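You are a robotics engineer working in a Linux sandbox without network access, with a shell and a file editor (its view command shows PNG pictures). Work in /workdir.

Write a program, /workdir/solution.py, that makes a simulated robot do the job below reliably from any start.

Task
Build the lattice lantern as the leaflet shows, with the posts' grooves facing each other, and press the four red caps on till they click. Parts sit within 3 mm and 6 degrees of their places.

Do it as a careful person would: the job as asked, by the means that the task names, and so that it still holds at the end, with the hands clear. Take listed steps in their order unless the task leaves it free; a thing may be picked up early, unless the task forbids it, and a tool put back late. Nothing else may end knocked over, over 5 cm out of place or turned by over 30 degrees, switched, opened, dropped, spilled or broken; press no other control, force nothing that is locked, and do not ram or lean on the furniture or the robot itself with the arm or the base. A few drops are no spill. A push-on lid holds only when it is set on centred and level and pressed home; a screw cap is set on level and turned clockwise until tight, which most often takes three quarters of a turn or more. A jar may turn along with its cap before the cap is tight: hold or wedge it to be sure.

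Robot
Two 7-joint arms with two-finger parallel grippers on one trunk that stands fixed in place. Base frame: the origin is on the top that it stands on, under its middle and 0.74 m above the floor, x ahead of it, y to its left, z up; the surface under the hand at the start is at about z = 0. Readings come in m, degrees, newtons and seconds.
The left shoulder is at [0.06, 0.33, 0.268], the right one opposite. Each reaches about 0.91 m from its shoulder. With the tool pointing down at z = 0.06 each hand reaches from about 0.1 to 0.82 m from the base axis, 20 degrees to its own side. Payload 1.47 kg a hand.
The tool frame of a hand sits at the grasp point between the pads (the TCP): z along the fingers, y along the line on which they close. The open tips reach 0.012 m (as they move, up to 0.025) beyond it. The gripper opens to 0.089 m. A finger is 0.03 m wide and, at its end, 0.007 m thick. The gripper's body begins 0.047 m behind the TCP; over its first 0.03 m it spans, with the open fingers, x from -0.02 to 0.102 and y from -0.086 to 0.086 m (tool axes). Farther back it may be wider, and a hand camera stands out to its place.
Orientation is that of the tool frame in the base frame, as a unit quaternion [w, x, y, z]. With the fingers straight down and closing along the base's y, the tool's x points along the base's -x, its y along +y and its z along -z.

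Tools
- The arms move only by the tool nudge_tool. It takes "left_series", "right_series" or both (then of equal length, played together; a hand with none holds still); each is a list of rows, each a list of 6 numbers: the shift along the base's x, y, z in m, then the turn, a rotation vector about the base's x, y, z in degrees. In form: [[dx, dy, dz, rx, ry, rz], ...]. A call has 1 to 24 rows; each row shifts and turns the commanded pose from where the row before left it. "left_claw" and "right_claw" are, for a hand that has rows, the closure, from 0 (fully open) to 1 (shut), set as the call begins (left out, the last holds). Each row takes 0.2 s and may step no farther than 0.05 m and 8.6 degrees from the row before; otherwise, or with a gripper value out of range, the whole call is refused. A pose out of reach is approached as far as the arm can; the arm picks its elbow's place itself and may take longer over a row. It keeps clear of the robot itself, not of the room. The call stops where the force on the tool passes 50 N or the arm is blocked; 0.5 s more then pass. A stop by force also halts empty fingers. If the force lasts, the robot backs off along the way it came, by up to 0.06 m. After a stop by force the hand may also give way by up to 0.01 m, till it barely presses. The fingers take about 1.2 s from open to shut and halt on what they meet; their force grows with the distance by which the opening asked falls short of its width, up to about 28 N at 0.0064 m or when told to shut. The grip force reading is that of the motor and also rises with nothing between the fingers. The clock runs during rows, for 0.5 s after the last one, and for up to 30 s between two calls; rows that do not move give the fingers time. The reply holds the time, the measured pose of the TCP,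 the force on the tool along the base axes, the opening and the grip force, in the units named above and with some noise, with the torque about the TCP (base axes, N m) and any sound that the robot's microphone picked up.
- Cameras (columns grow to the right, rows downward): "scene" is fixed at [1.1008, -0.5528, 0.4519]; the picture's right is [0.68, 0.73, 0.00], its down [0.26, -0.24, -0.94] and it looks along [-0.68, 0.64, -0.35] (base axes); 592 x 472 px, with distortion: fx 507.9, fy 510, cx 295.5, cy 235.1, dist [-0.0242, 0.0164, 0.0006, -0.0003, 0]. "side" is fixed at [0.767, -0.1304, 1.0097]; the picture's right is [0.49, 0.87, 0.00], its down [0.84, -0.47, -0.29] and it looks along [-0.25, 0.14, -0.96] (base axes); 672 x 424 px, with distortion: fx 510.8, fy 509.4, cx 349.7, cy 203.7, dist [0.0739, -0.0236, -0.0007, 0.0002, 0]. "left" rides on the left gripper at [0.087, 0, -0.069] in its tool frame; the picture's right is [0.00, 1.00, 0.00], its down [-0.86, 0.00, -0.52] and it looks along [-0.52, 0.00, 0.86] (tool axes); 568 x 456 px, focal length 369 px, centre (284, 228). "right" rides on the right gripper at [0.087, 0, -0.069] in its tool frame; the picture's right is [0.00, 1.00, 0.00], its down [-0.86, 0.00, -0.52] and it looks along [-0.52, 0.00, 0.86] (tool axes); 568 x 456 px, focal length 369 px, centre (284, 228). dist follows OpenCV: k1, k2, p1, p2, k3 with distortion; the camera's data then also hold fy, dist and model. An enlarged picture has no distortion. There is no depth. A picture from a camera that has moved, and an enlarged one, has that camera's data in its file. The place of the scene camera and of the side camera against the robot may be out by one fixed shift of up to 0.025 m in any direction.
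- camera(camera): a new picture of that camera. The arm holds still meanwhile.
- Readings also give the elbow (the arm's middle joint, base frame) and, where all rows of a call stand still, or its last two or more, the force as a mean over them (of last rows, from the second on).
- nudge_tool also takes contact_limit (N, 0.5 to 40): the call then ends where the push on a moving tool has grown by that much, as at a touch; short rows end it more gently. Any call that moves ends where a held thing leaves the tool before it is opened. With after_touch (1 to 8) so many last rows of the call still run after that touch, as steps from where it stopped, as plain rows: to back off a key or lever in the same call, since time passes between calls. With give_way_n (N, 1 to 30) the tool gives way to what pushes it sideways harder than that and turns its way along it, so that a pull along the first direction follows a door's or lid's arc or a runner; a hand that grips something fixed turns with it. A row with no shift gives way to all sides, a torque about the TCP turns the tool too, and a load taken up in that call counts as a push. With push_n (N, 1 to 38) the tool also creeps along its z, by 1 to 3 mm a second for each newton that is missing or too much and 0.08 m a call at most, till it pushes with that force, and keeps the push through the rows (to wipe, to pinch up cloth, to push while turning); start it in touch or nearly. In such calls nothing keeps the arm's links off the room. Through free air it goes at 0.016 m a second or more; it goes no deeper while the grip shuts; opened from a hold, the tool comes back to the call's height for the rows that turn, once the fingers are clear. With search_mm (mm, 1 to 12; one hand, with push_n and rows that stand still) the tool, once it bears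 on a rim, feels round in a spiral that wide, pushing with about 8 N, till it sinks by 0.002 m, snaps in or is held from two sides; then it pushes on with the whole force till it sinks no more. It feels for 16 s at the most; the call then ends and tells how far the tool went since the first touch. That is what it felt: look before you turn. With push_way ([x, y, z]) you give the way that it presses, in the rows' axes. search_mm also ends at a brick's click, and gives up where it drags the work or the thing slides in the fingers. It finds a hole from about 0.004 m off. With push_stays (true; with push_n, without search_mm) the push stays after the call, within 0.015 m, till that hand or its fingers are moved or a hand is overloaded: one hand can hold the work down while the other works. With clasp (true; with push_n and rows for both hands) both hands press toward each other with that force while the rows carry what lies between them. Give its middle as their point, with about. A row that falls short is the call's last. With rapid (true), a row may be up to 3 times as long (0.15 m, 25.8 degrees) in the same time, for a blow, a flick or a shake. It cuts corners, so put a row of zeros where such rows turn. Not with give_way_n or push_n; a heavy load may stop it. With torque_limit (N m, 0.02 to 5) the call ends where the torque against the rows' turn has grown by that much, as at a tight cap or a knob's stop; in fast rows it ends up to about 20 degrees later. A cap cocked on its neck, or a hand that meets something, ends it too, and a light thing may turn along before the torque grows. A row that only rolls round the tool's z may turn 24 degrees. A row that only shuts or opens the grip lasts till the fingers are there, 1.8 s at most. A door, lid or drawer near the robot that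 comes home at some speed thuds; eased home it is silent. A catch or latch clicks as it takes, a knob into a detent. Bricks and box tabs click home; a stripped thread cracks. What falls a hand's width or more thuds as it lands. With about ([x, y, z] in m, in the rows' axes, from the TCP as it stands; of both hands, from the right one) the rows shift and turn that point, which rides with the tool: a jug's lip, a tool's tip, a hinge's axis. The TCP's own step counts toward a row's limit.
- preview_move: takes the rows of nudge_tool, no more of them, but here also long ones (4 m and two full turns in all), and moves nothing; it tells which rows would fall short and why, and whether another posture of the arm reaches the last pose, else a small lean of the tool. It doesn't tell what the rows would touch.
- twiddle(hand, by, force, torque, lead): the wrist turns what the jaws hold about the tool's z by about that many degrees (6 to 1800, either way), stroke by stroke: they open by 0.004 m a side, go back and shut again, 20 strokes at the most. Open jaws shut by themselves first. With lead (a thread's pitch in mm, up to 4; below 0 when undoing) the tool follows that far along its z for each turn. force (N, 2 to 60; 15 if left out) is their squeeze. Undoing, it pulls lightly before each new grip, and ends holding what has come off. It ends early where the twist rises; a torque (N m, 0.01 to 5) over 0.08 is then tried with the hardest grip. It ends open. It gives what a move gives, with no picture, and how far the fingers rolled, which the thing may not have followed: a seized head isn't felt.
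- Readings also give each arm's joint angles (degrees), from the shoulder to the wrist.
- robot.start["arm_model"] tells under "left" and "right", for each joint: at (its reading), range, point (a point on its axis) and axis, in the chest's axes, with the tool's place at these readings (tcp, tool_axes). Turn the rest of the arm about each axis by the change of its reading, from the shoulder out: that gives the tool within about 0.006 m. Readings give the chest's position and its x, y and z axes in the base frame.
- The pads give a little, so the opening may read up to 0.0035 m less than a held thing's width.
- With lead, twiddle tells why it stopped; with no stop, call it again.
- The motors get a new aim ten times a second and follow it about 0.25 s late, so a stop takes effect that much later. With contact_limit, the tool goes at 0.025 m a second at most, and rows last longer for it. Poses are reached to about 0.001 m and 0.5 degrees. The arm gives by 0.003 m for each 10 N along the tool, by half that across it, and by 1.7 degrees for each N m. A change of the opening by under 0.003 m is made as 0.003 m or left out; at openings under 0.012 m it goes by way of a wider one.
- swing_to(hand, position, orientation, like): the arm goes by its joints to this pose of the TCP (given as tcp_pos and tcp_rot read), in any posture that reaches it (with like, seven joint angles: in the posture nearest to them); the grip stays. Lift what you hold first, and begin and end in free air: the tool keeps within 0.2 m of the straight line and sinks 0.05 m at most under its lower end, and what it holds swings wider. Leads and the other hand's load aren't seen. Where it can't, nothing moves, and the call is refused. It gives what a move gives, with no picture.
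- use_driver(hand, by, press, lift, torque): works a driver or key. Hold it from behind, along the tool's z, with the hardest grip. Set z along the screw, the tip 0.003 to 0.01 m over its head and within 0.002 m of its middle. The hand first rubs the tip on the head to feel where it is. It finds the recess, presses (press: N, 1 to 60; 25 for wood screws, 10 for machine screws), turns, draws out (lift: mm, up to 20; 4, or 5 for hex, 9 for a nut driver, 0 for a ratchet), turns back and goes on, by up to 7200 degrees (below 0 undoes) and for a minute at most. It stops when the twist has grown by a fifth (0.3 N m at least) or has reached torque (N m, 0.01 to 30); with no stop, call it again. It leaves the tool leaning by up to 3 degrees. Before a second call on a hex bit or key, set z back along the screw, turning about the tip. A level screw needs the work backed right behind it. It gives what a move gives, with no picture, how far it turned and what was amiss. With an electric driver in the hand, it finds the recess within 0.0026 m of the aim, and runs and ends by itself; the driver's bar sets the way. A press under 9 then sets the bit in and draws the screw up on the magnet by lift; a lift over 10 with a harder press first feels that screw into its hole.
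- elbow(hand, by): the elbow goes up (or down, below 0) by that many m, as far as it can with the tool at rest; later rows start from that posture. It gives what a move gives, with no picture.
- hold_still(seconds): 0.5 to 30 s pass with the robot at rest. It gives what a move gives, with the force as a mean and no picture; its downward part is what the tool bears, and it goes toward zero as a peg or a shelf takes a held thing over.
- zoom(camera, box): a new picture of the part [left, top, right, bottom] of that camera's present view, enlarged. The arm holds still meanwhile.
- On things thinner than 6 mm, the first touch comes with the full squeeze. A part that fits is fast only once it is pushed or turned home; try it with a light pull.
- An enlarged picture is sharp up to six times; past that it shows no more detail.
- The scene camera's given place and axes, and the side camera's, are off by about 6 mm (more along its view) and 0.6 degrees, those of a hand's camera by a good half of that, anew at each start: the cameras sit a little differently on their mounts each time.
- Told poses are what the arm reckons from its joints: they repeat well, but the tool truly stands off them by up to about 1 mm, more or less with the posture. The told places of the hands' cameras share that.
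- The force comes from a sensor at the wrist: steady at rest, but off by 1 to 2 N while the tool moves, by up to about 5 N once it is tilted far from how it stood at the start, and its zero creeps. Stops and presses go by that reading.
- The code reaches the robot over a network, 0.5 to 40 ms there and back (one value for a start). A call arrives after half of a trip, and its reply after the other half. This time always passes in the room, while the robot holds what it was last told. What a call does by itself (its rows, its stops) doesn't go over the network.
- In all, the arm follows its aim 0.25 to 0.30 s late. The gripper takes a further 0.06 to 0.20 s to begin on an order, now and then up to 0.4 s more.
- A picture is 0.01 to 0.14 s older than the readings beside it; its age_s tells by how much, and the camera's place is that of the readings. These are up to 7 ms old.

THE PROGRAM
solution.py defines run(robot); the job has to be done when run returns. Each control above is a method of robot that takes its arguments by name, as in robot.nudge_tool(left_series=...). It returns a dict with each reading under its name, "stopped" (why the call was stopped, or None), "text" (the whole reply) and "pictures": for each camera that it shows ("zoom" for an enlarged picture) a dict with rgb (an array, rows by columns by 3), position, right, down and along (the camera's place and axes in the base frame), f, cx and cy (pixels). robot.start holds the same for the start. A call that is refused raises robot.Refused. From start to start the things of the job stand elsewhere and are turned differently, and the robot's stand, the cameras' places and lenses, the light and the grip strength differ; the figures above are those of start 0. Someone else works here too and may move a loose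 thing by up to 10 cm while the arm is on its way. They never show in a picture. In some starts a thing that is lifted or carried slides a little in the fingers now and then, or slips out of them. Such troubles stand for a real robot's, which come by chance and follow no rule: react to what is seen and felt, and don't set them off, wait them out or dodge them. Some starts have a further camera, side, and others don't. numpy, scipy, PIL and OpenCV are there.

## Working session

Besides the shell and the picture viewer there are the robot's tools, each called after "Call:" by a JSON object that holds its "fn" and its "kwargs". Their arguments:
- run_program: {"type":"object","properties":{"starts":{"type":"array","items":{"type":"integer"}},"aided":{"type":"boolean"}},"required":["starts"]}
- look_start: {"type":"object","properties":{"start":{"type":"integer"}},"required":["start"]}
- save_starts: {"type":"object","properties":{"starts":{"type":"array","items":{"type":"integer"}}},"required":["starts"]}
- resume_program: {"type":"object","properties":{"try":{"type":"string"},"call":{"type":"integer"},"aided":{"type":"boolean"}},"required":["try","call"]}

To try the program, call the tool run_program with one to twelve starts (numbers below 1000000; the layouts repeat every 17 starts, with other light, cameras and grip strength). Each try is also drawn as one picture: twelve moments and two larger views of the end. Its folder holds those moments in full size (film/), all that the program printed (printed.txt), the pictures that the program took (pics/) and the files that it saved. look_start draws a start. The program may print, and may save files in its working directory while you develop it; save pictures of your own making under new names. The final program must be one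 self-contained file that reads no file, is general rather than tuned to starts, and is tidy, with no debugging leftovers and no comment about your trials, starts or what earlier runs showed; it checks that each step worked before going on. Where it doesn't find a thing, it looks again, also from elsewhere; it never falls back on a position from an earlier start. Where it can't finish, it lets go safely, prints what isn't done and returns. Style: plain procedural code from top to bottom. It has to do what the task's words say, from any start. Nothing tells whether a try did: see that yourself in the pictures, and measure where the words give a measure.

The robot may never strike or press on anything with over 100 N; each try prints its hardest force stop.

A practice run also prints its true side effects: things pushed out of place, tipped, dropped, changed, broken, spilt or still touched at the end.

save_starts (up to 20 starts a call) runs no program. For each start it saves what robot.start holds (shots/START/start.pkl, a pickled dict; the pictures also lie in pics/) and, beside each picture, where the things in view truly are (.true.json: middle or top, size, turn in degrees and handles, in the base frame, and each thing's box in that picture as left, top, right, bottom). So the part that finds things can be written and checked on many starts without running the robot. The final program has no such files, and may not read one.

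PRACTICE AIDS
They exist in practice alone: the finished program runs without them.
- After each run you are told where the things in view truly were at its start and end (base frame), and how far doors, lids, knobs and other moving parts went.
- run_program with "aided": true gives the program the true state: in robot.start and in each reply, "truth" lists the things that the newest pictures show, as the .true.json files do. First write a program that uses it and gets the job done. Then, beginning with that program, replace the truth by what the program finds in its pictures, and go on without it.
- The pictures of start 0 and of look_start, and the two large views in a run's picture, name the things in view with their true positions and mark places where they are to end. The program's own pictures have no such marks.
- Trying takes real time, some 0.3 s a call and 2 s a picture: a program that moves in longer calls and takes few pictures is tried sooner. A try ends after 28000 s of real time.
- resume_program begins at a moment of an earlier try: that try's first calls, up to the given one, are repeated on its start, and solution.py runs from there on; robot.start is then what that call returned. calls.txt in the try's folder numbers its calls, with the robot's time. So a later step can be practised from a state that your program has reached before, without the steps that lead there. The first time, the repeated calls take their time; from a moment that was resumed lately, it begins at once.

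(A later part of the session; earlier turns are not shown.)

```bash
cd /workdir && cat src/65_measure.py src/70_steps.py
```

```text
# ---------------------------------------------------------------- measuring from close by

def look_twice(hand, points):
    """Two pictures, enlarged to these points, from a little to either side of where the hand is."""
    middle, views = tool(hand), []
    level = np.eye(3)[int(abs(middle[2, 1]) < 0.9)]
    for side in (1, -1):
        poses = (middle @ shift(*level * side * reach) for reach in (0.025, 0.012))
        glide(hand, next((pose for pose in poses if can_slide(hand, pose)), middle))
        views.append(snap(hand, points))
    return views


def around(kind, pose, margin):
    """The corners of a box round the part."""
    corners = SHAPES[kind]["corners"]
    return carry(pose, box_corners(np.array([[corners.min(axis=0) - margin, corners.max(axis=0) + margin]]))[0])


def like(kind, pose, old):
    """The pose, turned in one of the ways that leave the part as it is, so that it comes nearest to an old one."""
    flips = [np.eye(4)] + [shift(z=2 * SHAPES[kind]["middle"][2]) @ turn("x", 180)] * (kind in ("rail", "panel"))
    yaws = range(0, 360, 1 if kind in ROUND else STEPS[kind]["same"])
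    return max((pose @ flip @ turn("z", yaw) for flip in flips for yaw in yaws), key=lambda p: np.vdot(p[:3, :3], old[:3, :3]))


def apart(kind, a, b):
    """The distance between the middles of a part at two poses, and the angle between them."""
    middle = shift(*SHAPES[kind]["middle"])
    return gap(a @ middle, like(kind, b, a) @ middle)


def home_of(kind, seat, pose):
    """The pose, in the base's frame, in which a part that is turned about like this fills a seat."""
    return inv(loose("base")[0]["pose"]) @ like(kind, free_seats(kind)[seat][0], pose)


def measure_part(hand, part):
    """Measures the part in front of the hand."""
    kind, pose = part["kind"], part["pose"]
    views = look_twice(hand, around(kind, pose, 0.014))
    near = shift(*carry(pose, SHAPES[kind]["middle"])) @ turn("z", heading(ROOM["mat"]))
    poses = find(views, kind, 1, standing(part), near, (0.01, 0.01), [(pose, 0)], [(near, (0.02, 0.02, 0.008))])
    dbg("measured", kind, mmdeg(pose), "->", *map(mmdeg, poses), versus(kind, poses))  #DBG
    if not poses:
        ROOM["doubted"].append((kind, pose))
        raise Lost(f"the {kind} is not where it was")
    part["pose"] = like(kind, poses[0], pose)


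def inspect(part):
    """Measures a part from close by, from wherever a hand can see it."""
    part["inspected"] = True
    middle = carry(part["pose"], SHAPES[part["kind"]]["middle"])
    choices = [(hand, aimed(hand, middle, 0.2, yaw, pitch)) for hand in HANDS for yaw in range(0, 360, 45) for pitch in (0, 25)]
    map_room("left", part, parked=True)
    hand = go_to(choices, [2 * (not in_sight(hand, pose, middle)) for hand, pose in choices])
    if hand:
        measure_part(hand, part)


def snap_lantern(points):
    """The fixed camera's view of these points, placed by the lantern's edges. It comes in a list, which may be empty."""
    if not ROOM["scene"]["placed"]:
        return []
    view = snap_scene(points)
    held = [(arm["held"]["kind"], tool(hand) @ arm["hold"]) for hand, arm in ARMS.items() if arm["held"]]
    motion, support, _ = fit([view], [(part["kind"], part["pose"]) for part in built()], standing(*built()) + held,
                             (1.5, 1.5, 1.5, 0.01, 0.01, 0.01))
    dbg("  scene", mmdeg(motion), support)  #DBG
    return [dict(view, pose=inv(motion) @ view["pose"]) if support > 0.4 else view]


def measure_hold(hand, below):
    """Measures how the part, held over a point, sits between the fingers. Returns whether it could be seen."""
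    arm = ARMS[hand]
    kind = arm["held"]["kind"]
    box = around(kind, tool(hand) @ arm["hold"], 0.015)
    views = [dict(snap(hand, box), held=[]), *snap_lantern(np.r_[box, below + 0.05 * STAR])]
    pose, pads = views[0]["tool"] @ arm["hold"], views[0]["tool"] @ shift(z=0.012)
    down = pads[:3, 1] * pads[2, 1] - [0, 0, 1]
    slips = [*(0.6 * SAG * pads[:3, :3] @ [x, 0, z] for x, z in product((0, 1, -1), repeat=2)), SAG * down]
    narrow, wide = (1, 0.5, 2, 0.7, 2, 1.5), (5, 1, 5, 1.5, 8, 4)
    tries = [(pose, narrow, 0), (pose, LEANING, 0.2)] + [(shift(*slip) @ pose, wide, 0.12) for slip in slips]
    fits = scored_fits(views, kind, standing(), tries, pads)
    motion, support, _ = fit(views, [(kind, fits[0]["pose"])], standing(), narrow, pads)
    dbg("hold", kind, *[(mmdeg(inv(pads) @ f["pose"] @ inv(pose) @ pads), round(2 - float(f["cost"]), 2), round(float(f["support"]), 2)) for f in fits[:2]], mmdeg(inv(pads) @ motion @ pads), support, versus(kind, [pose, motion @ fits[0]["pose"]]))  #DBG
    if support < 0.4:
        return False
    arm["hold"] = inv(views[0]["tool"]) @ motion @ fits[0]["pose"]
    distance, angle = apart(kind, pose, motion @ fits[0]["pose"])
    if distance > 0.006 or angle > 5:
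        raise Setback(f"the {kind} has slid in the fingers")
    return True


def anchors(kind, goal):
    """The built parts that a seat is made of, each with the point where the new part first meets it."""
    corners, found = SHAPES[kind]["corners"], []
    for part in built():
        if part["kind"] == STEPS[kind]["host"]:
            middle = carry(inv(goal), part["pose"][:3, 3])[:2]
            nearest = np.clip(middle, corners.min(axis=0)[:2], corners.max(axis=0)[:2])
            mouth = corners[:, 2].min() + STEPS[kind]["depth"]
            found.append((norm(middle - nearest), part, carry(goal, [*nearest, mouth])))
    return [(part, point) for distance, part, point in found if distance < min(entry[0] for entry in found) + 0.02]


def sight_of(hand, pose, hosts):
    """How many points on the hosts' edges, near their anchors, the camera would see from this tool pose."""
    arm = ARMS[hand]
    view = mount_view(dict(arm["lens"], camera=hand, tool=pose, width=NOW[hand + "_width"]))
    parts = [part for part, _ in hosts]
    others = standing(*parts) + [(arm["held"]["kind"], pose @ arm["hold"])]
    points = visible_edges(view, [(part["kind"], part["pose"]) for part in parts], others, 10000)[0]
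    return sum(np.sqrt(np.sum(norm(points - anchor, axis=1) < 0.05)) for _, anchor in hosts)


def measure_lantern(views):
    """Moves all that is built to where the views show it. Returns whether they do."""
    parts, base = built(), loose("base")[0]["pose"]
    level = shift(z=MAT_TOP - base[2, 3])
    items, pivot = [(part["kind"], level @ part["pose"]) for part in parts], level @ base @ shift(z=0.026)
    fits = [fit(views, items, standing(*parts), (wide, wide, 1, 0.02, 0.02, 0.7 * wide), pivot) for wide in (1.5, 6)]
    motion, support, _ = fits[int(fits[1][1] > fits[0][1] + 0.1)]
    dbg("lantern", *[(mmdeg(inv(pivot) @ f[0] @ pivot), round(float(f[1]), 2)) for f in fits])  #DBG
    for part in parts if support > 0.35 else []:
        part["pose"] = motion @ level @ part["pose"]
    return support > 0.35


def measure_seat(hand, kind, goal):
    """Where a seat, thought to be at goal, truly is, from pictures taken with the part held over it."""
    base = loose("base")[0]
    home, hosts = inv(base["pose"]) @ goal, anchors(kind, goal)
    poses = [tool(hand) @ shift(aside, 0, -back) for aside in (0, 0.06, -0.06) for back in (0.05, 0.1)]
    poses = [tool(hand)] + [pose for pose in poses if can_slide(hand, pose, 0.01)]
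    sights = np.array([sight_of(hand, pose, hosts) for pose in poses])
    glide(hand, poses[np.argmax(sights >= 0.8 * sights.max())])
    whole = STEPS[kind]["host"] in ("base", "frame")
    points = [around(part["kind"], part["pose"], 0) if whole else anchor + 0.03 * STAR for part, anchor in hosts]
    views = [snap(hand, np.concatenate(points)), *look_twice(hand, np.concatenate(points))]
    if not measure_lantern(views):
        measure_hold(hand, goal[:3, 3])
        raise Lost("the lantern is not where it was")
    goal = base["pose"] @ home
    planned, seen = [], []
    for part, anchor in anchors(kind, goal):
        motion = np.eye(4)
        if part is not base:
            change, support, _ = fit(views, [(part["kind"], part["pose"])], standing(part), (1, 1, 0.5, 0.3, 0.3, 2), shift(*anchor))
            part["pose"] = change @ part["pose"] if support > 0.4 else part["pose"]
            motion = like(part["kind"], part["pose"], base["pose"] @ part["home"]) @ inv(base["pose"] @ part["home"])
            dbg("  host", part["kind"], mmdeg(shift(*-anchor) @ change @ shift(*anchor)), support, "total", mmdeg(shift(*-anchor) @ motion @ shift(*anchor)), versus(part["kind"], [part["pose"]]))  #DBG
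        planned.extend(anchor + 0.003 * np.r_[np.eye(3)[:2], -np.eye(3)[:2]])
        seen.extend(carry(motion, planned[-4:]))
    before, after = np.mean(planned, axis=0), np.mean(seen, axis=0)
    spin = np.vdot((planned - before) @ [1, 1j, 0], (seen - after) @ [1, 1j, 0])
    dbg("seat", kind, "sights", sights, "moved", (after - before) * 1000, np.angle(spin, deg=True), "base", versus("base", [base["pose"]]))  #DBG
    return shift(*after) @ turn("z", np.angle(spin, deg=True)) @ shift(*-before) @ goal


def measure_fit(hand, part, home):
    """How far a part that the hand has just left is from its seat: sideways, upwards and by its turn."""
    kind, base = part["kind"], loose("base")[0]
    map_room(hand)
    if box_room(tool(hand), hand_boxes(FULL_OPENING)) > 0.005:
        open_to(hand, FULL_OPENING)
    views = look_twice(hand, around(kind, base["pose"] @ home, 0.015))
    measure_lantern(views)
    goal, spread = base["pose"] @ home, (1.5, 1.5, 2, 1.5, 1.5, 2)
    views += snap_lantern(around(kind, goal, 0.04))
    fits = scored_fits(views, kind, standing(part), [(goal, spread, 0), (part["pose"], spread, 0.05), (goal, LEANING, 0.2)])
    part["pose"] = turn_post(views, fits[0]["pose"], standing(part)) if kind == "post" else fits[0]["pose"]
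    off = carry(part["pose"], SHAPES[kind]["middle"]) - carry(goal, SHAPES[kind]["middle"])
    dbg("seated", kind, off * 1000, apart(kind, goal, part["pose"])[1], [(round(2 - float(f["cost"]), 2), round(float(f["support"]), 2), f["handicap"]) for f in fits], versus(kind, [part["pose"]]))  #DBG
    if fits[0]["support"] < 0.35:
        raise Lost(f"the {kind} is not seen in its seat")
    return norm(off[:2]), off[2], apart(kind, goal, part["pose"])[1]


# ---------------------------------------------------------------- taking and fitting a part

def push_on(hand):
    """The force on the tool at rest."""
    nudge(hand, [[0] * 6] * 2)
    return np.array(NOW[hand + "_contact_force"])


def advance(hand, pose, limit, speed=0.025):
    """Moves to a pose, but stops at a push of limit newtons. Returns how far short of the pose the tool ends."""
    start = tool(hand)
    slide(hand, pose, speed, contact_limit=limit)
    return (pose - tool(hand))[:3, 3] @ unit((pose - start)[:3, 3])


def withdraw(hand, distance=BACK):
    """Draws the hand back along its fingers."""
    slide(hand, tool(hand) @ shift(z=-distance), 0.06)


def lift(hand, height):
    """Raises the hand by up to this much, as far as the arm reaches."""
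    for rise in np.arange(height, 0.005, -0.02):
        joints, spare = solve_arm(hand, shift(z=rise) @ tool(hand), joints_now(hand))
        if spare[0] > -2 and arm_room(hand, joints)[0] > 0.005:
            return slide(hand, shift(z=rise) @ tool(hand), 0.06)


def fetch(way):
    """Takes a part in the way planned."""
    hand, part = way["hand"], way["part"]
    arm, kind, planned = ARMS[hand], part["kind"], part["pose"]
    dbg("FETCH", kind, hand, "seat", way["seat"], "cost", way["cost"], "hold", mmdeg(way["hold"]), "open", way["opening"])  #DBG
    take_turn(hand)
    open_to(hand, FULL_OPENING)
    with shunning(hand, planned @ way["grab"]):
        travel(hand, planned @ way["grab"] @ shift(z=-BACK), way["joints"])
        measure_part(hand, part)
    grab = part["pose"] @ way["grab"]
    map_room(hand, part)
    distance, angle = apart(kind, planned, part["pose"])
    if (distance > 0.012 or angle > 12 or box_room(grab, swept_hand(way["opening"])) < 0.001
            or floor_room(grab, hand_boxes(way["width"])) < 0.0003):
        raise Setback(f"the {kind} lies otherwise than it seemed")
    glide(hand, grab @ shift(z=-BACK))
    open_to(hand, way["opening"])
    try:
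        with shunning(hand, grab):
            close_in(hand, part, grab, way)
    except Setback:
        ROOM["fumbled"].append((kind, part["pose"]))
        open_to(hand, way["opening"])
        slide(hand, grab @ shift(z=-BACK), 0.06)
        raise
    arm.update(held=part, hold=way["hold"], width=way["width"], seat=way["seat"], tries=0)
    part.pop("seat", None)
    PARTS[:] = [known for known in PARTS if known is part or "seat" in known
                or overlap((known["kind"], known["pose"]), (kind, part["pose"])) < 0.2]
    lift(hand, next((rise for rise in np.arange(0.07, 0.2, 0.02) if hand_room(hand, shift(z=rise) @ grab) > 0.018), 0.2))


def close_in(hand, part, grab, way):
    """Brings the open fingers round a part, after a last look at it, and shuts them."""
    kind = part["kind"]
    glide(hand, grab @ shift(z=-0.045))
    view = snap(hand, around(kind, part["pose"], 0.006))
    motion, support, _ = fit([view], [(kind, part["pose"])], standing(part), (1.5, 1.5, 0.5, 0.5, 0.5, 2))
    dbg("last look", apart(kind, part["pose"], motion @ part["pose"])[0] * 1000, support)  #DBG
    if support < 0.3 or apart(kind, part["pose"], motion @ part["pose"])[0] > 0.003:
        raise Setback(f"the {kind} has moved")
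    if advance(hand, grab @ shift(z=-0.004), 5) > 0.002 or advance(hand, grab, 5, 0.008) > 0.002:
        raise Setback(f"the fingers met something beside the {kind}")
    if way["scoop"].any():
        advance(hand, shift(*part["pose"][:3, :3] @ way["scoop"]) @ grab, 4, 0.008)
    nudge(hand, [[0] * 6], **{hand + "_claw": 1.0})
    dbg("gripped", NOW[hand + "_width"], "off", step_to(hand, grab) * [1e3, 1e3, 1e3, 1, 1, 1], NOW[hand + "_contact_force"])  #DBG
    if not -0.0035 < NOW[hand + "_width"] - way["width"] < 0.0035 + way["jam"]:
        raise Setback(f"the fingers did not close on the {kind} as they should")


def drag(part, way):
    """Moves a part by a step with the shut fingers: drawn along under their tips, or pushed from behind."""
    hand, touch, step = way["hand"], way["touch"], way["step"]
    dbg("DRAG", hand, mmdeg(touch), way["on_top"], step * 1000, way["cost"])  #DBG
    ARMS[hand]["shunned"].append(touch)
    take_turn(hand)
    open_to(hand, 0)
    travel(hand, touch @ shift(z=-BACK), way["joints"])
    if (advance(hand, touch @ shift(z=-0.008), 4) > 0.002
            or (advance(hand, touch @ shift(z=0.006 * way["on_top"]), 2, 0.004) > 0.0015) != way["on_top"]):
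        withdraw(hand)
        raise Lost(f"the {part['kind']} is not felt where it was seen")
    dbg("touched", step_to(hand, touch) * 1000)  #DBG
    if way["on_top"]:
        count = int(np.ceil(norm(step) / 0.004))
        nudge(hand, [[0] * 6] + [[*step / count, 0, 0, 0]] * count, push_n=6, push_way=[0, 0, -1])
    else:
        short = advance(hand, shift(*step + RUN_UP * unit(step)) @ touch, 4)
        step = step - np.clip(short, 0, norm(step)) * unit(step)
    dbg("leg", step_to(hand, touch) * 1000, NOW[hand + "_contact_force"])  #DBG
    withdraw(hand)
    part["pose"] = shift(*step) @ part["pose"]
    inspect(part)


def let_go(hand):
    """Opens the fingers as far as there is room for and draws them back."""
    arm = ARMS[hand]
    arm["held"]["pose"] = tool(hand) @ arm["hold"]
    widths = [min(arm["width"] + play, FULL_OPENING) for play in (0.024, 0.014, RELEASE)]
    open_to(hand, next((width for width in widths if box_room(tool(hand), swept_hand(width)) > 0.002), widths[-1]))
    arm["held"] = None
    withdraw(hand)


def feel_in(hand, kind, goal):
    """Lowers the held part into its seat's mouth, trying a little to each side where it lands on the rim."""
    arm, depth = ARMS[hand], STEPS[kind]["depth"]
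    trials = [np.multiply(trial, sign) for trial in TRIALS[(arm["tries"] - 1) % len(TRIALS)] for sign in (1, -1)]
    for x, y, yaw in np.array([(0, 0, 0), *trials]) * STEPS[kind]["play"]:
        aim = goal @ twist([x, y, 0, 0, 0, yaw / 0.05]) @ inv(arm["hold"])
        for above in (0.008, 0.004, 0.002):
            if advance(hand, shift(z=depth + above) @ aim, 4, 0.025 if above > 0.005 else 0.01) > 0.0025:
                raise Setback(f"the {kind} met something above its seat")
        free = push_on(hand)
        off = step_to(hand, shift(z=depth + 0.002) @ aim) * [1e3, 1e3, 1e3, 1, 1, 1]  #DBG
        short = advance(hand, shift(z=depth - 0.006) @ aim, 3, 0.003)
        dbg("feel", np.array([x, y, yaw]) * 1000, "off", off, "sunk", 6 - short * 1000, "force", push_on(hand) - free, (np.array(NOW[hand + "_moment"]) * 100))  #DBG
        if short < 0.003:
            return aim, free
        slide(hand, shift(z=0.006) @ tool(hand), 0.03)
    raise Setback(f"the {kind} did not go in")


def push_home(hand, kind, aim, free, rise):
    """Lowers a part that has entered its seat until it is home, or as far as the fingers may go."""
    end = shift(z=rise if rise else -0.0015) @ aim
    while tool(hand)[2, 3] > end[2, 3] + 0.007:
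        if advance(hand, shift(z=max(tool(hand)[2, 3] - end[2, 3] - 0.03, 0.004)) @ end, 8) > 0.0015:
            break
    for limit in (5, 15, 30):
        short = advance(hand, end, limit, 0.005)
        push = push_on(hand)[2] - free[2]
        dbg("push", limit, "short", short * 1000, "force", np.array(NOW[hand + "_contact_force"]) - free)  #DBG
        if short < 0.0026:
            break
    nudge(hand, [[0, 0, max(push, 0) / STIFFNESS, 0, 0, 0]])


def press(part, home):
    """Presses a part down from above with shut fingers. Returns the hand, and how far above its seat the part ends."""
    kind, goal = part["kind"], loose("base")[0]["pose"] @ home
    rim_point = [0, dict(cup=0.0226, frame=0.055).get(kind, 0), SHAPES[kind]["corners"][:, 2].max()]
    top = max((carry(turn("z", yaw), rim_point) for yaw in range(0, 360, 90)), key=lambda point: part["pose"][2, :3] @ point)
    poses = np.array([shift(*carry(part["pose"], top)) @ pointing(heading(goal) + yaw) @ shift(z=-finger_tip(0))
                      for yaw in range(0, 360, 30)])
    ways = []
    for hand in HANDS:
        map_room(hand, part, parked=True)
        costs, (_, drawn, _) = access(hand, poses, shift(z=0.02))
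        ways += [dict(hand=hand, pose=pose, joints=joints, cost=cost + np.abs(joints - joints_now(hand)).max() / 200)
                 for pose, joints, cost in zip(poses, drawn, costs) if box_room(pose, swept_hand(0)) > 0.003]
    way = min(ways, key=cost_of, default=dict(cost=np.inf))
    if way["cost"] == np.inf:
        raise Setback(f"the {kind} cannot be pressed")
    hand, pose = way["hand"], way["pose"]
    take_turn(hand)
    open_to(hand, 0)
    with shunning(hand, pose):
        travel(hand, pose @ shift(z=-BACK), way["joints"])
    for back in (0.025, 0.008):
        advance(hand, pose @ shift(z=-back), 5)
    free = push_on(hand)[2]
    for force in (18, 29, 38) if kind == "cap" else (18,):
        advance(hand, pose @ shift(z=0.03), max(force + free - push_on(hand)[2], 2), 0.004)
        dbg("stage", force, NOW[hand + "_contact_force"], NOW["clicks"])  #DBG
        if NOW["clicks"]:
            break
    proud = tool(hand)[2, 3] - finger_tip(0) - carry(goal, top)[2]
    dbg("pressed", kind, hand, "by", (pose[2, 3] - tool(hand)[2, 3]) * 1000, "proud", proud * 1000, push_on(hand), NOW["clicks"])  #DBG
    slide(hand, pose @ shift(z=-BACK), 0.06)
    return hand, proud


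def settle(hand, part, seat, home):
    """Checks a part in its seat, and presses it home if it is not. A cap is home once it has clicked."""
    kind = part["kind"]
    aside, proud, angle = measure_fit(hand, part, home)
    for _ in range(3):
        if aside > 0.005 or angle > 12 or (NOW["clicks"] if kind == "cap" else proud < 0.002):
            break
        hand, proud = press(part, home)
        if not NOW["clicks"]:
            aside, _, angle = measure_fit(hand, part, home)
    if kind == "cap" and NOW["clicks"]:
        part["pose"] = loose("base")[0]["pose"] @ home
    elif aside > 0.003 or proud > 0.002 or angle > 5:
        part["misfit"] = True
        raise Setback(f"the {kind} does not sit right")
    elif kind == "cap":
        print("A cap was pressed down fully, but no click was heard.")
    part.update(seat=seat, home=home)


def deliver(hand):
    """Builds the held part in, or lays it down where it can be taken better."""
    arm = ARMS[hand]
    part, kind = arm["held"], arm["held"]["kind"]
    take_turn(hand)
    ways = seating(hand, kind, arm["hold"], arm["width"]) if arm["seat"] is not None and arm["tries"] < 5 else {}
    if not ways:
        return lay_down(hand)
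    seat = arm["seat"] if arm["seat"] in ways else min(ways, key=lambda number: ways[number]["cost"])
    way, hover = ways[seat], shift(z=STEPS[kind]["depth"] + HOVER)
    home = home_of(kind, seat, way["goal"])
    arm["tries"] += 1
    dbg("DELIVER", kind, "seat", seat, "rise", way["rise"], "q", way["joints"].round())  #DBG
    with shunning(hand, way["goal"] @ inv(arm["hold"])):
        travel(hand, hover @ way["goal"] @ inv(arm["hold"]), way["joints"])
        goal = measure_seat(hand, kind, way["goal"])
        glide(hand, hover @ goal @ inv(arm["hold"]))
        if not measure_hold(hand, goal[:3, 3] + [0, 0, STEPS[kind]["depth"]]):
            arm["tries"] += 1
            raise Setback(f"the {kind} is not seen in the hand")
    NOW["clicks"] = 0
    try:
        push_home(hand, kind, *feel_in(hand, kind, goal), way["rise"])
    except Setback:
        lift(hand, HOVER)
        raise
    let_go(hand)
    settle(hand, part, seat, home)


def lay_down(hand):
    """Lays the held part on a free spot of the mat."""
    arm, way = ARMS[hand], stopover(hand)
    part = arm["held"]
    dbg("LAY DOWN", mmdeg(way["goal"]), way["rise"])  #DBG
    map_room(hand)
    with shunning(hand, way["goal"] @ inv(arm["hold"])):
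        travel(hand, shift(z=0.025 + HOVER) @ way["goal"] @ inv(arm["hold"]), way["joints"])
    measure_hold(hand, way["goal"][:3, 3])
    pose = shift(z=way["rise"]) @ way["goal"] @ inv(arm["hold"])
    advance(hand, shift(z=0.005) @ pose, 5)
    advance(hand, pose, 3, 0.005)
    ROOM["fumbled"].append((part["kind"], part["pose"]))
    arm["shunned"].append(part["pose"] @ inv(arm["hold"]))
    let_go(hand)
    part["pose"] = way["goal"]
```

```bash
cd /workdir && cat src/80_run.py dev3.py build.sh final.sh logv.py; cat /tmp/t21.py; cat /tmp/t25.py; cat /tmp/ed.py
```

```text
# ---------------------------------------------------------------- the job

def holder():
    """The hand that holds a part, or None. A part that has left the fingers is looked for."""
    for hand, arm in ARMS.items():
        if arm["held"]:
            push_on(hand)
            if NOW[hand + "_width"] > max(arm["width"] / 3, 0.003):
                return hand
            part, arm["held"] = arm["held"], None
            PARTS[:] = [known for known in PARTS if known is not part]
            raise Lost(f"the {part['kind']} has left the fingers")
    return None


def to_do():
    """The kinds of parts that are still to be built in, in the leaflet's order."""
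    return [kind for kind in STEPS if sum(part["kind"] == kind for part in built()) < COUNTS[kind]]


def knocked_out(views, part):
    """Whether the views show a part, which merely stood in its seat, somewhere else."""
    kind, pose = part["kind"], part["pose"]
    near = shift(*carry(pose, SHAPES[kind]["middle"]))
    poses = find(views, kind, 1, standing(part), near, (0.2, 0.2), [(pose, -0.2)], [(near, (0.08, 0.08, 0.02))])
    return any(apart(kind, pose, found)[0] > 0.006 for found in poses)


def look_again(variant):
    """Surveys the work area anew, and finds the lantern and the loose parts in it."""
    views = survey(variant)
    if not measure_lantern(views):
        base = loose("base")[0]["pose"]
        for found in find(views, "base", 1, standing(*built()), ROOM["mat"], MAT_HALF):
            for part in built():
                part["pose"] = like("frame", found, base) @ inv(base) @ part["pose"]
    inside = [part for kind in ("cup", "candle") for part in built() if part["kind"] == kind]
    if all(part["kind"] != "panel" for part in built()):
        for part in dropwhile(lambda part: not knocked_out(views, part), inside):
            dbg("KNOCKED OUT", part["kind"])  #DBG
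            del part["seat"]
    kind = to_do()[0]
    NOW.setdefault("dbg surveys", {})[NOW["calls"]] = (kind, [_slim(v) for v in views], _copy.deepcopy(PARTS))  #DBG
    for name in [kind, *(name for name in STEPS if name != kind)]:
        take_stock(views, [name], kind)


def work_on(kind):
    """Does the next thing that brings a part of this kind nearer to its seat."""
    hand = holder()
    if hand:
        return deliver(hand)
    if not loose(kind):
        raise Lost(f"no {kind} is seen")
    for part, (seat, goals) in product(loose(kind), free_seats(kind).items()):
        distance, angle = apart(kind, goals[0], part["pose"])
        if distance < 0.006 and angle < 10 and "misfit" not in part:
            home = home_of(kind, seat, part["pose"])
            part.update(pose=like(kind, part["pose"], goals[0]), misfit=True)
            NOW["clicks"] = 0
            return settle(press(part, home)[0], part, seat, home)
    way, stuck = choose(kind)
    for part in loose(kind):
        on_table = carry(part["pose"], SHAPES[kind]["corners"])[:, 2].min() < MAT_TOP / 2
        if "inspected" not in part and (on_table or any(part is one for one in stuck)):
            return inspect(part)
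    for part in stuck:
        plan = dragging(part)
        if plan:
            return drag(part, plan)
    if way is None:
        raise Lost(f"no {kind} can be gripped where it lies")
    fetch((kind == "rail" and way["seat"] is None and making_way()) or way)


def build():
    """Fits the parts in their order, until all are in or the attempts for one kind are used up."""
    attempts = {kind: 20 + 8 * COUNTS[kind] for kind in STEPS}
    lost, surveys = False, 0
    while to_do() and attempts[to_do()[0]]:
        attempts[to_do()[0]] -= 1
        try:
            if lost:
                look_again(surveys)
                lost, surveys = False, surveys + 1
            work_on(to_do()[0])
        except Setback as setback:
            print(f"Trying again: {setback}.")
            dbg("SETBACK", setback)  #DBG
            lost = isinstance(setback, Lost)


def stand_clear():
    """Lays down what a hand still holds, and parks both arms."""
    for _ in range(4):
        with suppress(Setback):
            hand = holder()
            if hand:
                take_turn(hand)
                lay_down(hand)
    for hand in HANDS * 2:
        with suppress(Setback):
            park(hand)


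def run(robot):
    try:
        get_ready(robot)
        build()
    except Setback as setback:
        print(f"Giving up: {setback}.")
    stand_clear()
    print(f"Not done: {', '.join(to_do())}." if to_do() else "The lantern is built.")



# ================= development only
import pickle, time as _time, traceback as _tb
np.set_printoptions(precision=1,suppress=True,linewidth=220)
NOW['calls']=0; FITS=[]; CALLS=[]; EVENTS=[]
def mmdeg(T):
    x=untwist(T); return '(%.1f %.1f %.1f|%.2f %.2f %.2f)'%(*(x[:3]*1e3),*np.degrees(x[3:]))
def dbg(*a):
    if a[0]=='SETBACK': NOW['setbacks']=NOW.get('setbacks',0)+1
    with open('dbg.txt','a') as f: print('[%d %.0fs]'%(NOW['calls'],NOW.get('time_s',0)),*[round(float(x),4) if isinstance(x,(float,np.floating)) else x for x in a],file=f)
_KIND={'oak lantern base':'base','red candle cup':'cup','battery candle':'candle','grooved walnut post':'post','lattice panel':'panel','maple rail':'rail','oak top frame':'frame'}
def versus(kind,poses):
    out=''
    for p in poses:
        m=carry(p,SHAPES[kind]['middle']); ts=[t for t in NOW.get('truth',[]) if _KIND.get(t['name'])==kind and 'centre' in t]
        if ts:
            t=min(ts,key=lambda t:norm(m-t['centre'])); out+=' vs truth %s yaw %.1f'%(((m-t['centre'])*1e3).round(1).tolist(),(heading(p)-t.get('yaw',0)+45)%90-45)
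    return out
_call=call
def call(name,**k):
    NOW['calls']+=1
    try: r=_call(name,**k)
    except Exception as e:
        dbg('REFUSED',name,e); NOW['calls']-=1; raise
    CALLS.append((NOW['calls'],name,k,{a:b for a,b in r.items() if a not in('pictures','arm_model')}))
    if 'truth' in r: NOW['truth']=r['truth']
    if r.get('stopped') and 'as much as was asked' not in r['stopped']: dbg('STOPPED',name,r['stopped'])
    for a in r:
        if 'sound' in a or 'heard' in a: dbg('SOUND',a,r[a])
    if name in('nudge_tool','swing_to') and 'left_joint angles' in r and 'left' in ARMS and 'tree' in ROOM:
        lf=[p for p in PARTS if p['kind']=='leaflet']
        if lf:
            d=(norm(carry(lf[0]['pose'],SHAPES['leaflet']['skin'])[:,None]-arm_balls('left',joints_now('left'))[0][None],axis=2)-BALLS[:,1]).min()
            if d<0.006: dbg('NEAR LEAFLET',d,joints_now('left'))
    return r
_fit=fit
def _slim(v): return {a:b for a,b in v.items() if a in('pose','f','centre','camera','hands','tool','width','held','call')}
def fit(views,items,others,spread,pivot=None,**k):
    r=_fit(views,items,others,spread,pivot,**k)
    FITS.append(dict(at=NOW['calls'],who=_tb.extract_stack(limit=2)[0].name,views=[_slim(v) for v in views],items=items,others=others,spread=spread,pivot=pivot,result=r)); return r
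import copy as _copy
SNAPS={}; MAXSET=8; RESUME=None
_holder=holder
def holder():
    SNAPS[NOW['calls']]=_copy.deepcopy((PARTS,{h:{k:v for k,v in a.items() if k!='lens'} for h,a in ARMS.items()},{k:v for k,v in ROOM.items() if k not in('tree','cloud','scene')}))
    dbg('-- checkpoint')
    return _holder()
_get_ready=get_ready
def get_ready(robot):
    global RESUME
    if robot.start['time_s']<0.5: return _get_ready(robot)
    def _t(r): return min(abs(float(l.split()[1])-robot.start['time_s']) for l in open('/workdir/runs/%s/calls.txt'%r[0]) if l.split()[0]==str(r[1]))
    RESUME=min(RESUME,key=_t); dbg('resume',RESUME,_t(RESUME))
    L=pickle.load(open('/workdir/runs/%s/log.pkl'%RESUME[0],'rb')); P,A,R=L['snaps'][RESUME[1]]; old='tones' not in L; R.setdefault('doubted',[]); R.setdefault('fumbled',[])
    if old:
        st=pickle.load(open('/workdir/shots/%s/start.pkl'%RESUME[0].split('start')[1],'rb')); L['scene']=dict(to_view(st['pictures']['scene']),error=np.eye(4)); L['tones']={h:A[h]['mat tone'] for h in A}; L['tones']['scene']=mat_tone([L['scene']['image']]); [a.setdefault('tries',0) for a in A.values()]; [L['arms'][h].update(lens=to_view(st['pictures'][h])) for h in A]
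    TONES.update(L['tones']); ROOM['scene']=L['scene']
    PARTS[:]=P; ARMS.update({h:dict(A[h],lens=L['arms'][h]['lens']) for h in A}); ROOM.update(R); NOW.update(robot.start,robot=robot,clicks=0,calls=RESUME[1]); make_shapes(); make_grips(); nudge('left',[[0]*6])
    if old: place_scene_camera()
    HOOK()
def HOOK(): pass
def dump():
    pickle.dump(dict(fits=FITS,calls=CALLS,arms=ARMS,parts=PARTS,mat=ROOM.get('mat'),snaps=SNAPS,tones=TONES,scene=ROOM.get('scene'),survey=NOW.get('dbg survey'),surveys=NOW.get('dbg surveys')),open('log.pkl','wb'))
_run=run
def run(robot):
    t=_time.time()
    try: _run(robot)
    except TestEnd: print('test ends')
    except Exception: print(_tb.format_exc())
    dump(); print('real',round(_time.time()-t),'cpu',round(_time.process_time()),'calls',NOW['calls'],'sim',NOW.get('time_s'))

# ---- practice only: let chosen parts fall on the way, to try the recovery
DROPS={}; _rng=None; _armed=[None]; SEED=0; LAST='roof'; AGAIN={}; SKIP=()
class TestEnd(Exception): pass
def _drop(hand):
    dbg('TEST DROP',ARMS[hand]['held']['kind'],mmdeg(tool(hand)@ARMS[hand]['hold']))
    nudge(hand,[[0]*6],**{hand+'_claw':max(0.,1-(ARMS[hand]['width']+0.03)/FULL_OPENING)}); nudge(hand,[[0]*6]*2); nudge(hand,[[0]*6],**{hand+'_claw':1.0})
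    raise Setback('test drop')
_fetch=fetch
def fetch(way):
    global _rng
    if _rng is None: _rng=np.random.default_rng(int(abs(ROOM['mat'][0,3]+ROOM['mat'][1,3])*1e7)+SEED)
    _fetch(way); k=way['part']['kind']; n=COUNTS[k]-len(free_seats(k)); hand=way['hand']
    if NOW.pop('again',0):
        for _ in range(60):
            p=tool(hand)@ARMS[hand]['hold']; low=carry(p,SHAPES[k]['corners'])[:,2].min()
            to=carry(ROOM['mat'],[_rng.uniform(-.12,.13),_rng.uniform(-.35,.35),_rng.uniform(.08,.16)-low+p[2,3]])
            pose=shift(*to)@turn('z',_rng.uniform(-60,60))@turn('x',_rng.uniform(-12,12))@turn('y',_rng.uniform(-12,12))@shift(*-p[:3,3])@tool(hand)
            if hand_room(hand,pose)>0.02:
                with suppress(Setback): travel(hand,pose); break
        _drop(hand)
    if k in DROPS and not isinstance(DROPS[k],list): DROPS[k]=sorted(_rng.choice(COUNTS[k],DROPS[k],replace=False).tolist())
    if DROPS.get(k) and n>=DROPS[k][0] and way['seat'] is not None: DROPS[k].pop(0); _armed[0]=hand
_travel=travel
def travel(hand,pose,joints=None):
    if _armed[0]==hand and ARMS[hand]['held'] and joints is not None:
        _armed[0]=None; stops=route(hand,joints_now(hand),joints)
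        if stops:
            pts=[joints_now(hand)]+stops; P=chain(ARMS[hand],pts)[:,7,:3,3]; d=np.r_[0,np.cumsum(norm(np.diff(P,axis=0),axis=1)+1e-3)]; u=_rng.uniform(0.02,0.9)*d[-1]
            for i in range(1,len(pts)):
                q=pts[i] if d[i]<u else pts[i-1]+(pts[i]-pts[i-1])*(u-d[i-1])/(d[i]-d[i-1])
                swing(hand,q,chain(ARMS[hand],q)[0,7])
                if d[i]>=u: break
            _drop(hand)
    return _travel(hand,pose,joints)
_work_on=work_on; _to_do=to_do
def to_do(): return [k for k in _to_do() if k not in SKIP]
def work_on(kind):
    global SKIP
    if NOW.get('kind')!=kind: NOW['setbacks']=0; NOW['kind']=kind
    if list(STEPS).index(kind)>list(STEPS).index(LAST): raise TestEnd()
    if NOW['setbacks']>MAXSET:
        dbg('TEST FAILED',kind)
        if not DROPS or kind=='post' or any(a['held'] for a in ARMS.values()): raise TestEnd()
        SKIP+=(kind,)+dict(cup=('candle',),panel=('rail',),frame=('cap','roof')).get(kind,()); return
    n=len(built()); r=_work_on(kind)
    if len(built())>n:
        NOW['setbacks']=0
        if not free_seats(kind) and AGAIN.get(kind):   # take one out again and drop it once more
            AGAIN[kind]-=1; ps=[p for p in built() if p['kind']==kind]; p=ps[_rng.integers(len(ps))]; del p['seat']; p['misfit']=True; NOW['again']=1; dbg('TEST AGAIN',kind)
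    return r
_print=print
def print(*a,**k):
    if 'file' in k or not (DROPS and a and str(a[0]).startswith('Trying')): _print(*a,**k)
#!/bin/sh
# ./build.sh ['extra python line']
cd /workdir; cat src/*.py dev3.py > solution.py; echo "${1:-}" >> solution.py; python -m py_compile solution.py && wc -l solution.py
#!/bin/sh
cd /workdir; cat src/*.py | grep -v '#DBG' | python -c "import sys; sys.stdout.write(sys.stdin.read().rstrip('\n')+'\n')" > solution.py; python -m py_compile solution.py && wc -l solution.py; grep -n 'dbg\|DBG\|mmdeg' solution.py; python -m pyflakes solution.py 2>/dev/null; awk 'length>130' solution.py | wc -l
exec(open('/workdir/off.py').read())
def dbg(*a): print(*a)
def mmdeg(T):
    x=untwist(T); return '(%.1f %.1f %.1f|%.2f %.2f %.2f)'%(*(x[:3]*1e3),*np.degrees(x[3:]))
def open_log(run):
    global LOG,RUN
    RUN=run if '/' in run else sorted(glob.glob('/workdir/runs/%s*'%run))[-1]
    LOG=pickle.load(open(RUN+'/log.pkl','rb')); ARMS.update(LOG['arms']); TONES.update(LOG.get('tones') or {h:ARMS[h]['mat tone'] for h in HANDS}); ROOM['mat']=LOG['mat']; _V.clear(); return LOG
_V={}
def picfile(n):
    fs=sorted(glob.glob(RUN+'/pics/*.png'),key=lambda f:int(f.split('/')[-1].split('_')[0])); fs=[f for f in fs if not f.split('/')[-1].startswith('000')]
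    pics=[c[0] for c in LOG['calls'] if c[1] in('camera','zoom')]
    return fs[pics.index(n)+len(fs)-len(pics)]
def full(v):
    v=dict(v); v['image']=np.float32(cv2.imread(picfile(v['call']))[...,::-1])
    v.setdefault('camera',v.get('hand'))
    if v['camera']=='scene':
        v['clear']=np.ones(v['image'].shape[:2],np.float32)
        for T,w in v['hands']:
            for c in carry(T,box_corners(hand_boxes(w))): blank_out(v,c)
        return v
    a=ARMS[v['camera']]; keep=a['mount']; a['mount']=inv(v['tool'])@v['pose']; mount_view(v); a['mount']=keep
    return v
def calls(a=0,b=10**9):
    for n,name,k,r in LOG['calls']:
        if a<=n<=b:
            h=k.get('hand') or k.get('camera') or ('left' if 'left_series' in k else 'right')
            s=''
            if name=='nudge_tool':
                R=np.array(k[h+'_series']); s='%d rows sum %s'%(len(R),np.r_[R.sum(0)[:3]*1e3,R.sum(0)[3:]].round(1).tolist())+''.join(' %s=%s'%(x,np.round(y,3)) for x,y in k.items() if 'series' not in x)
            if name=='swing_to': s='like %s'%np.round(k['like']).astype(int).tolist()
            if h+'_tcp_pos' in r: s+=' -> %s F%s M%s w%.1f'%((np.array(r[h+'_tcp_pos'])*1e3).round(1).tolist(),r[h+'_contact_force'],r[h+'_moment'],r[h+'_width']*1e3)+(' q%s'%np.round(r[h+'_joint angles']).astype(int).tolist() if name=='swing_to' else '')
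            print(n,name[:5],h[0],s,(r.get('stopped') or '')[-60:])
def fits_at(n,who=None): return [f for f in LOG['fits'] if f['at']==n and (who is None or f['who']==who)]
def show(f,s=1,crop=None,moved=True):
    items=[(k,(f['result'][0] if moved else np.eye(4))@p) for k,p in f['items']]
    return [draw(full(v),items,f['others']+v['held'],s=s,crop=crop) for v in f['views']]
def restore(n):
    import copy
    P,A,R=copy.deepcopy(LOG['snaps'][n]); PARTS[:]=P; [ARMS[h].update(A[h]) for h in A]; ROOM.update(R); ROOM['scene']=LOG.get('scene')
    for c in LOG['calls']:
        if c[0]<=n: NOW.update(c[3])
    if 'grips' not in SHAPES['cup']: make_grips()
def versus(*a): return ''
import pickle,glob
for r in sorted(glob.glob('/workdir/runs/02[0-9]*/log.pkl')):
    L=pickle.load(open(r,'rb')); out=[]
    for c in L['calls']:
        t=c[3].get('text','')
        out+=[(c[0],l,c[3].get('left_joint angles' if 'left' in l else 'right_joint angles')) for l in t.split('\n') if 'leant' in l]
    h=[l for c in L['calls'] for l in c[3].get('text','').split('\n') if 'hardest' in l]
    if out or (h and ' 0 N' not in h[-1]): print(r[14:-8],h[-1:],out[:4])
exec(open('/workdir/logv.py').read())
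import sys
L=open_log('028_start115'); restore(min(L['snaps']))
ARMS['left']['balls']=ARM_BALLS[:,1:4]+ARMS['left']['point'][0]
ims=[]
for q,P,f,c,im in pickle.load(open('runs/032_start115/arm.pkl','rb')):
    s=760/im.shape[1]; im=cv2.resize(np.ascontiguousarray(im[...,::-1]),None,fx=s,fy=s,interpolation=cv2.INTER_CUBIC)
    B=carry(inv(P),arm_balls('left',q)[0]); uv=(c+f*B[:,:2]/B[:,2:])*s
    for i,(p,d) in enumerate(zip(uv,B[:,2])):
        p=tuple(map(int,p)); col=[(0,0,255),(0,140,255),(0,160,0),(255,0,0),(200,0,200),(0,0,0)][int(ARM_BALLS[i,0])]; cv2.circle(im,p,int(f*BALL/d*s),col,1); cv2.putText(im,str(i),p,0,.45,col,1)
    cv2.putText(im,str(q.round()),(5,20),0,.6,(0,0,0),2); ims.append(cv2.copyMakeBorder(im,0,max(0,610-im.shape[0]),0,0,0)[:610,:760])
ims=[ims[int(i)] for i in sys.argv[1:]]
cv2.imwrite('/workdir/v/a.png',np.vstack([np.hstack(ims[i:i+2]) for i in range(0,len(ims),2)]))
def sub(f,a,b,n=1):
    s=open('/workdir/src/'+f).read(); assert s.count(a)>=1,(f,a); assert n==0 or s.count(a)==n,(f,a,s.count(a)); open('/workdir/src/'+f,'w').write(s.replace(a,b))
import re
def setfn(f,name,new):
    """replace (or delete) a top-level function"""
    s=open('/workdir/src/'+f).read()
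    m=re.search(r'^def %s\(.*?(?=^\S|\Z)'%name,s,re.S|re.M) if False else None
    lines=s.split('\n'); i=[k for k,l in enumerate(lines) if l.startswith('def %s('%name)]; assert len(i)==1,(f,name,i); i=i[0]; j=i+1
    while j<len(lines) and (lines[j]=='' or lines[j][0]==' '): j+=1
    out=lines[:i]+(new.strip('\n').split('\n')+['',''] if new.strip() else [])+lines[j:]
    open('/workdir/src/'+f,'w').write('\n'.join(out).rstrip('\n')+'\n\n\n')
```

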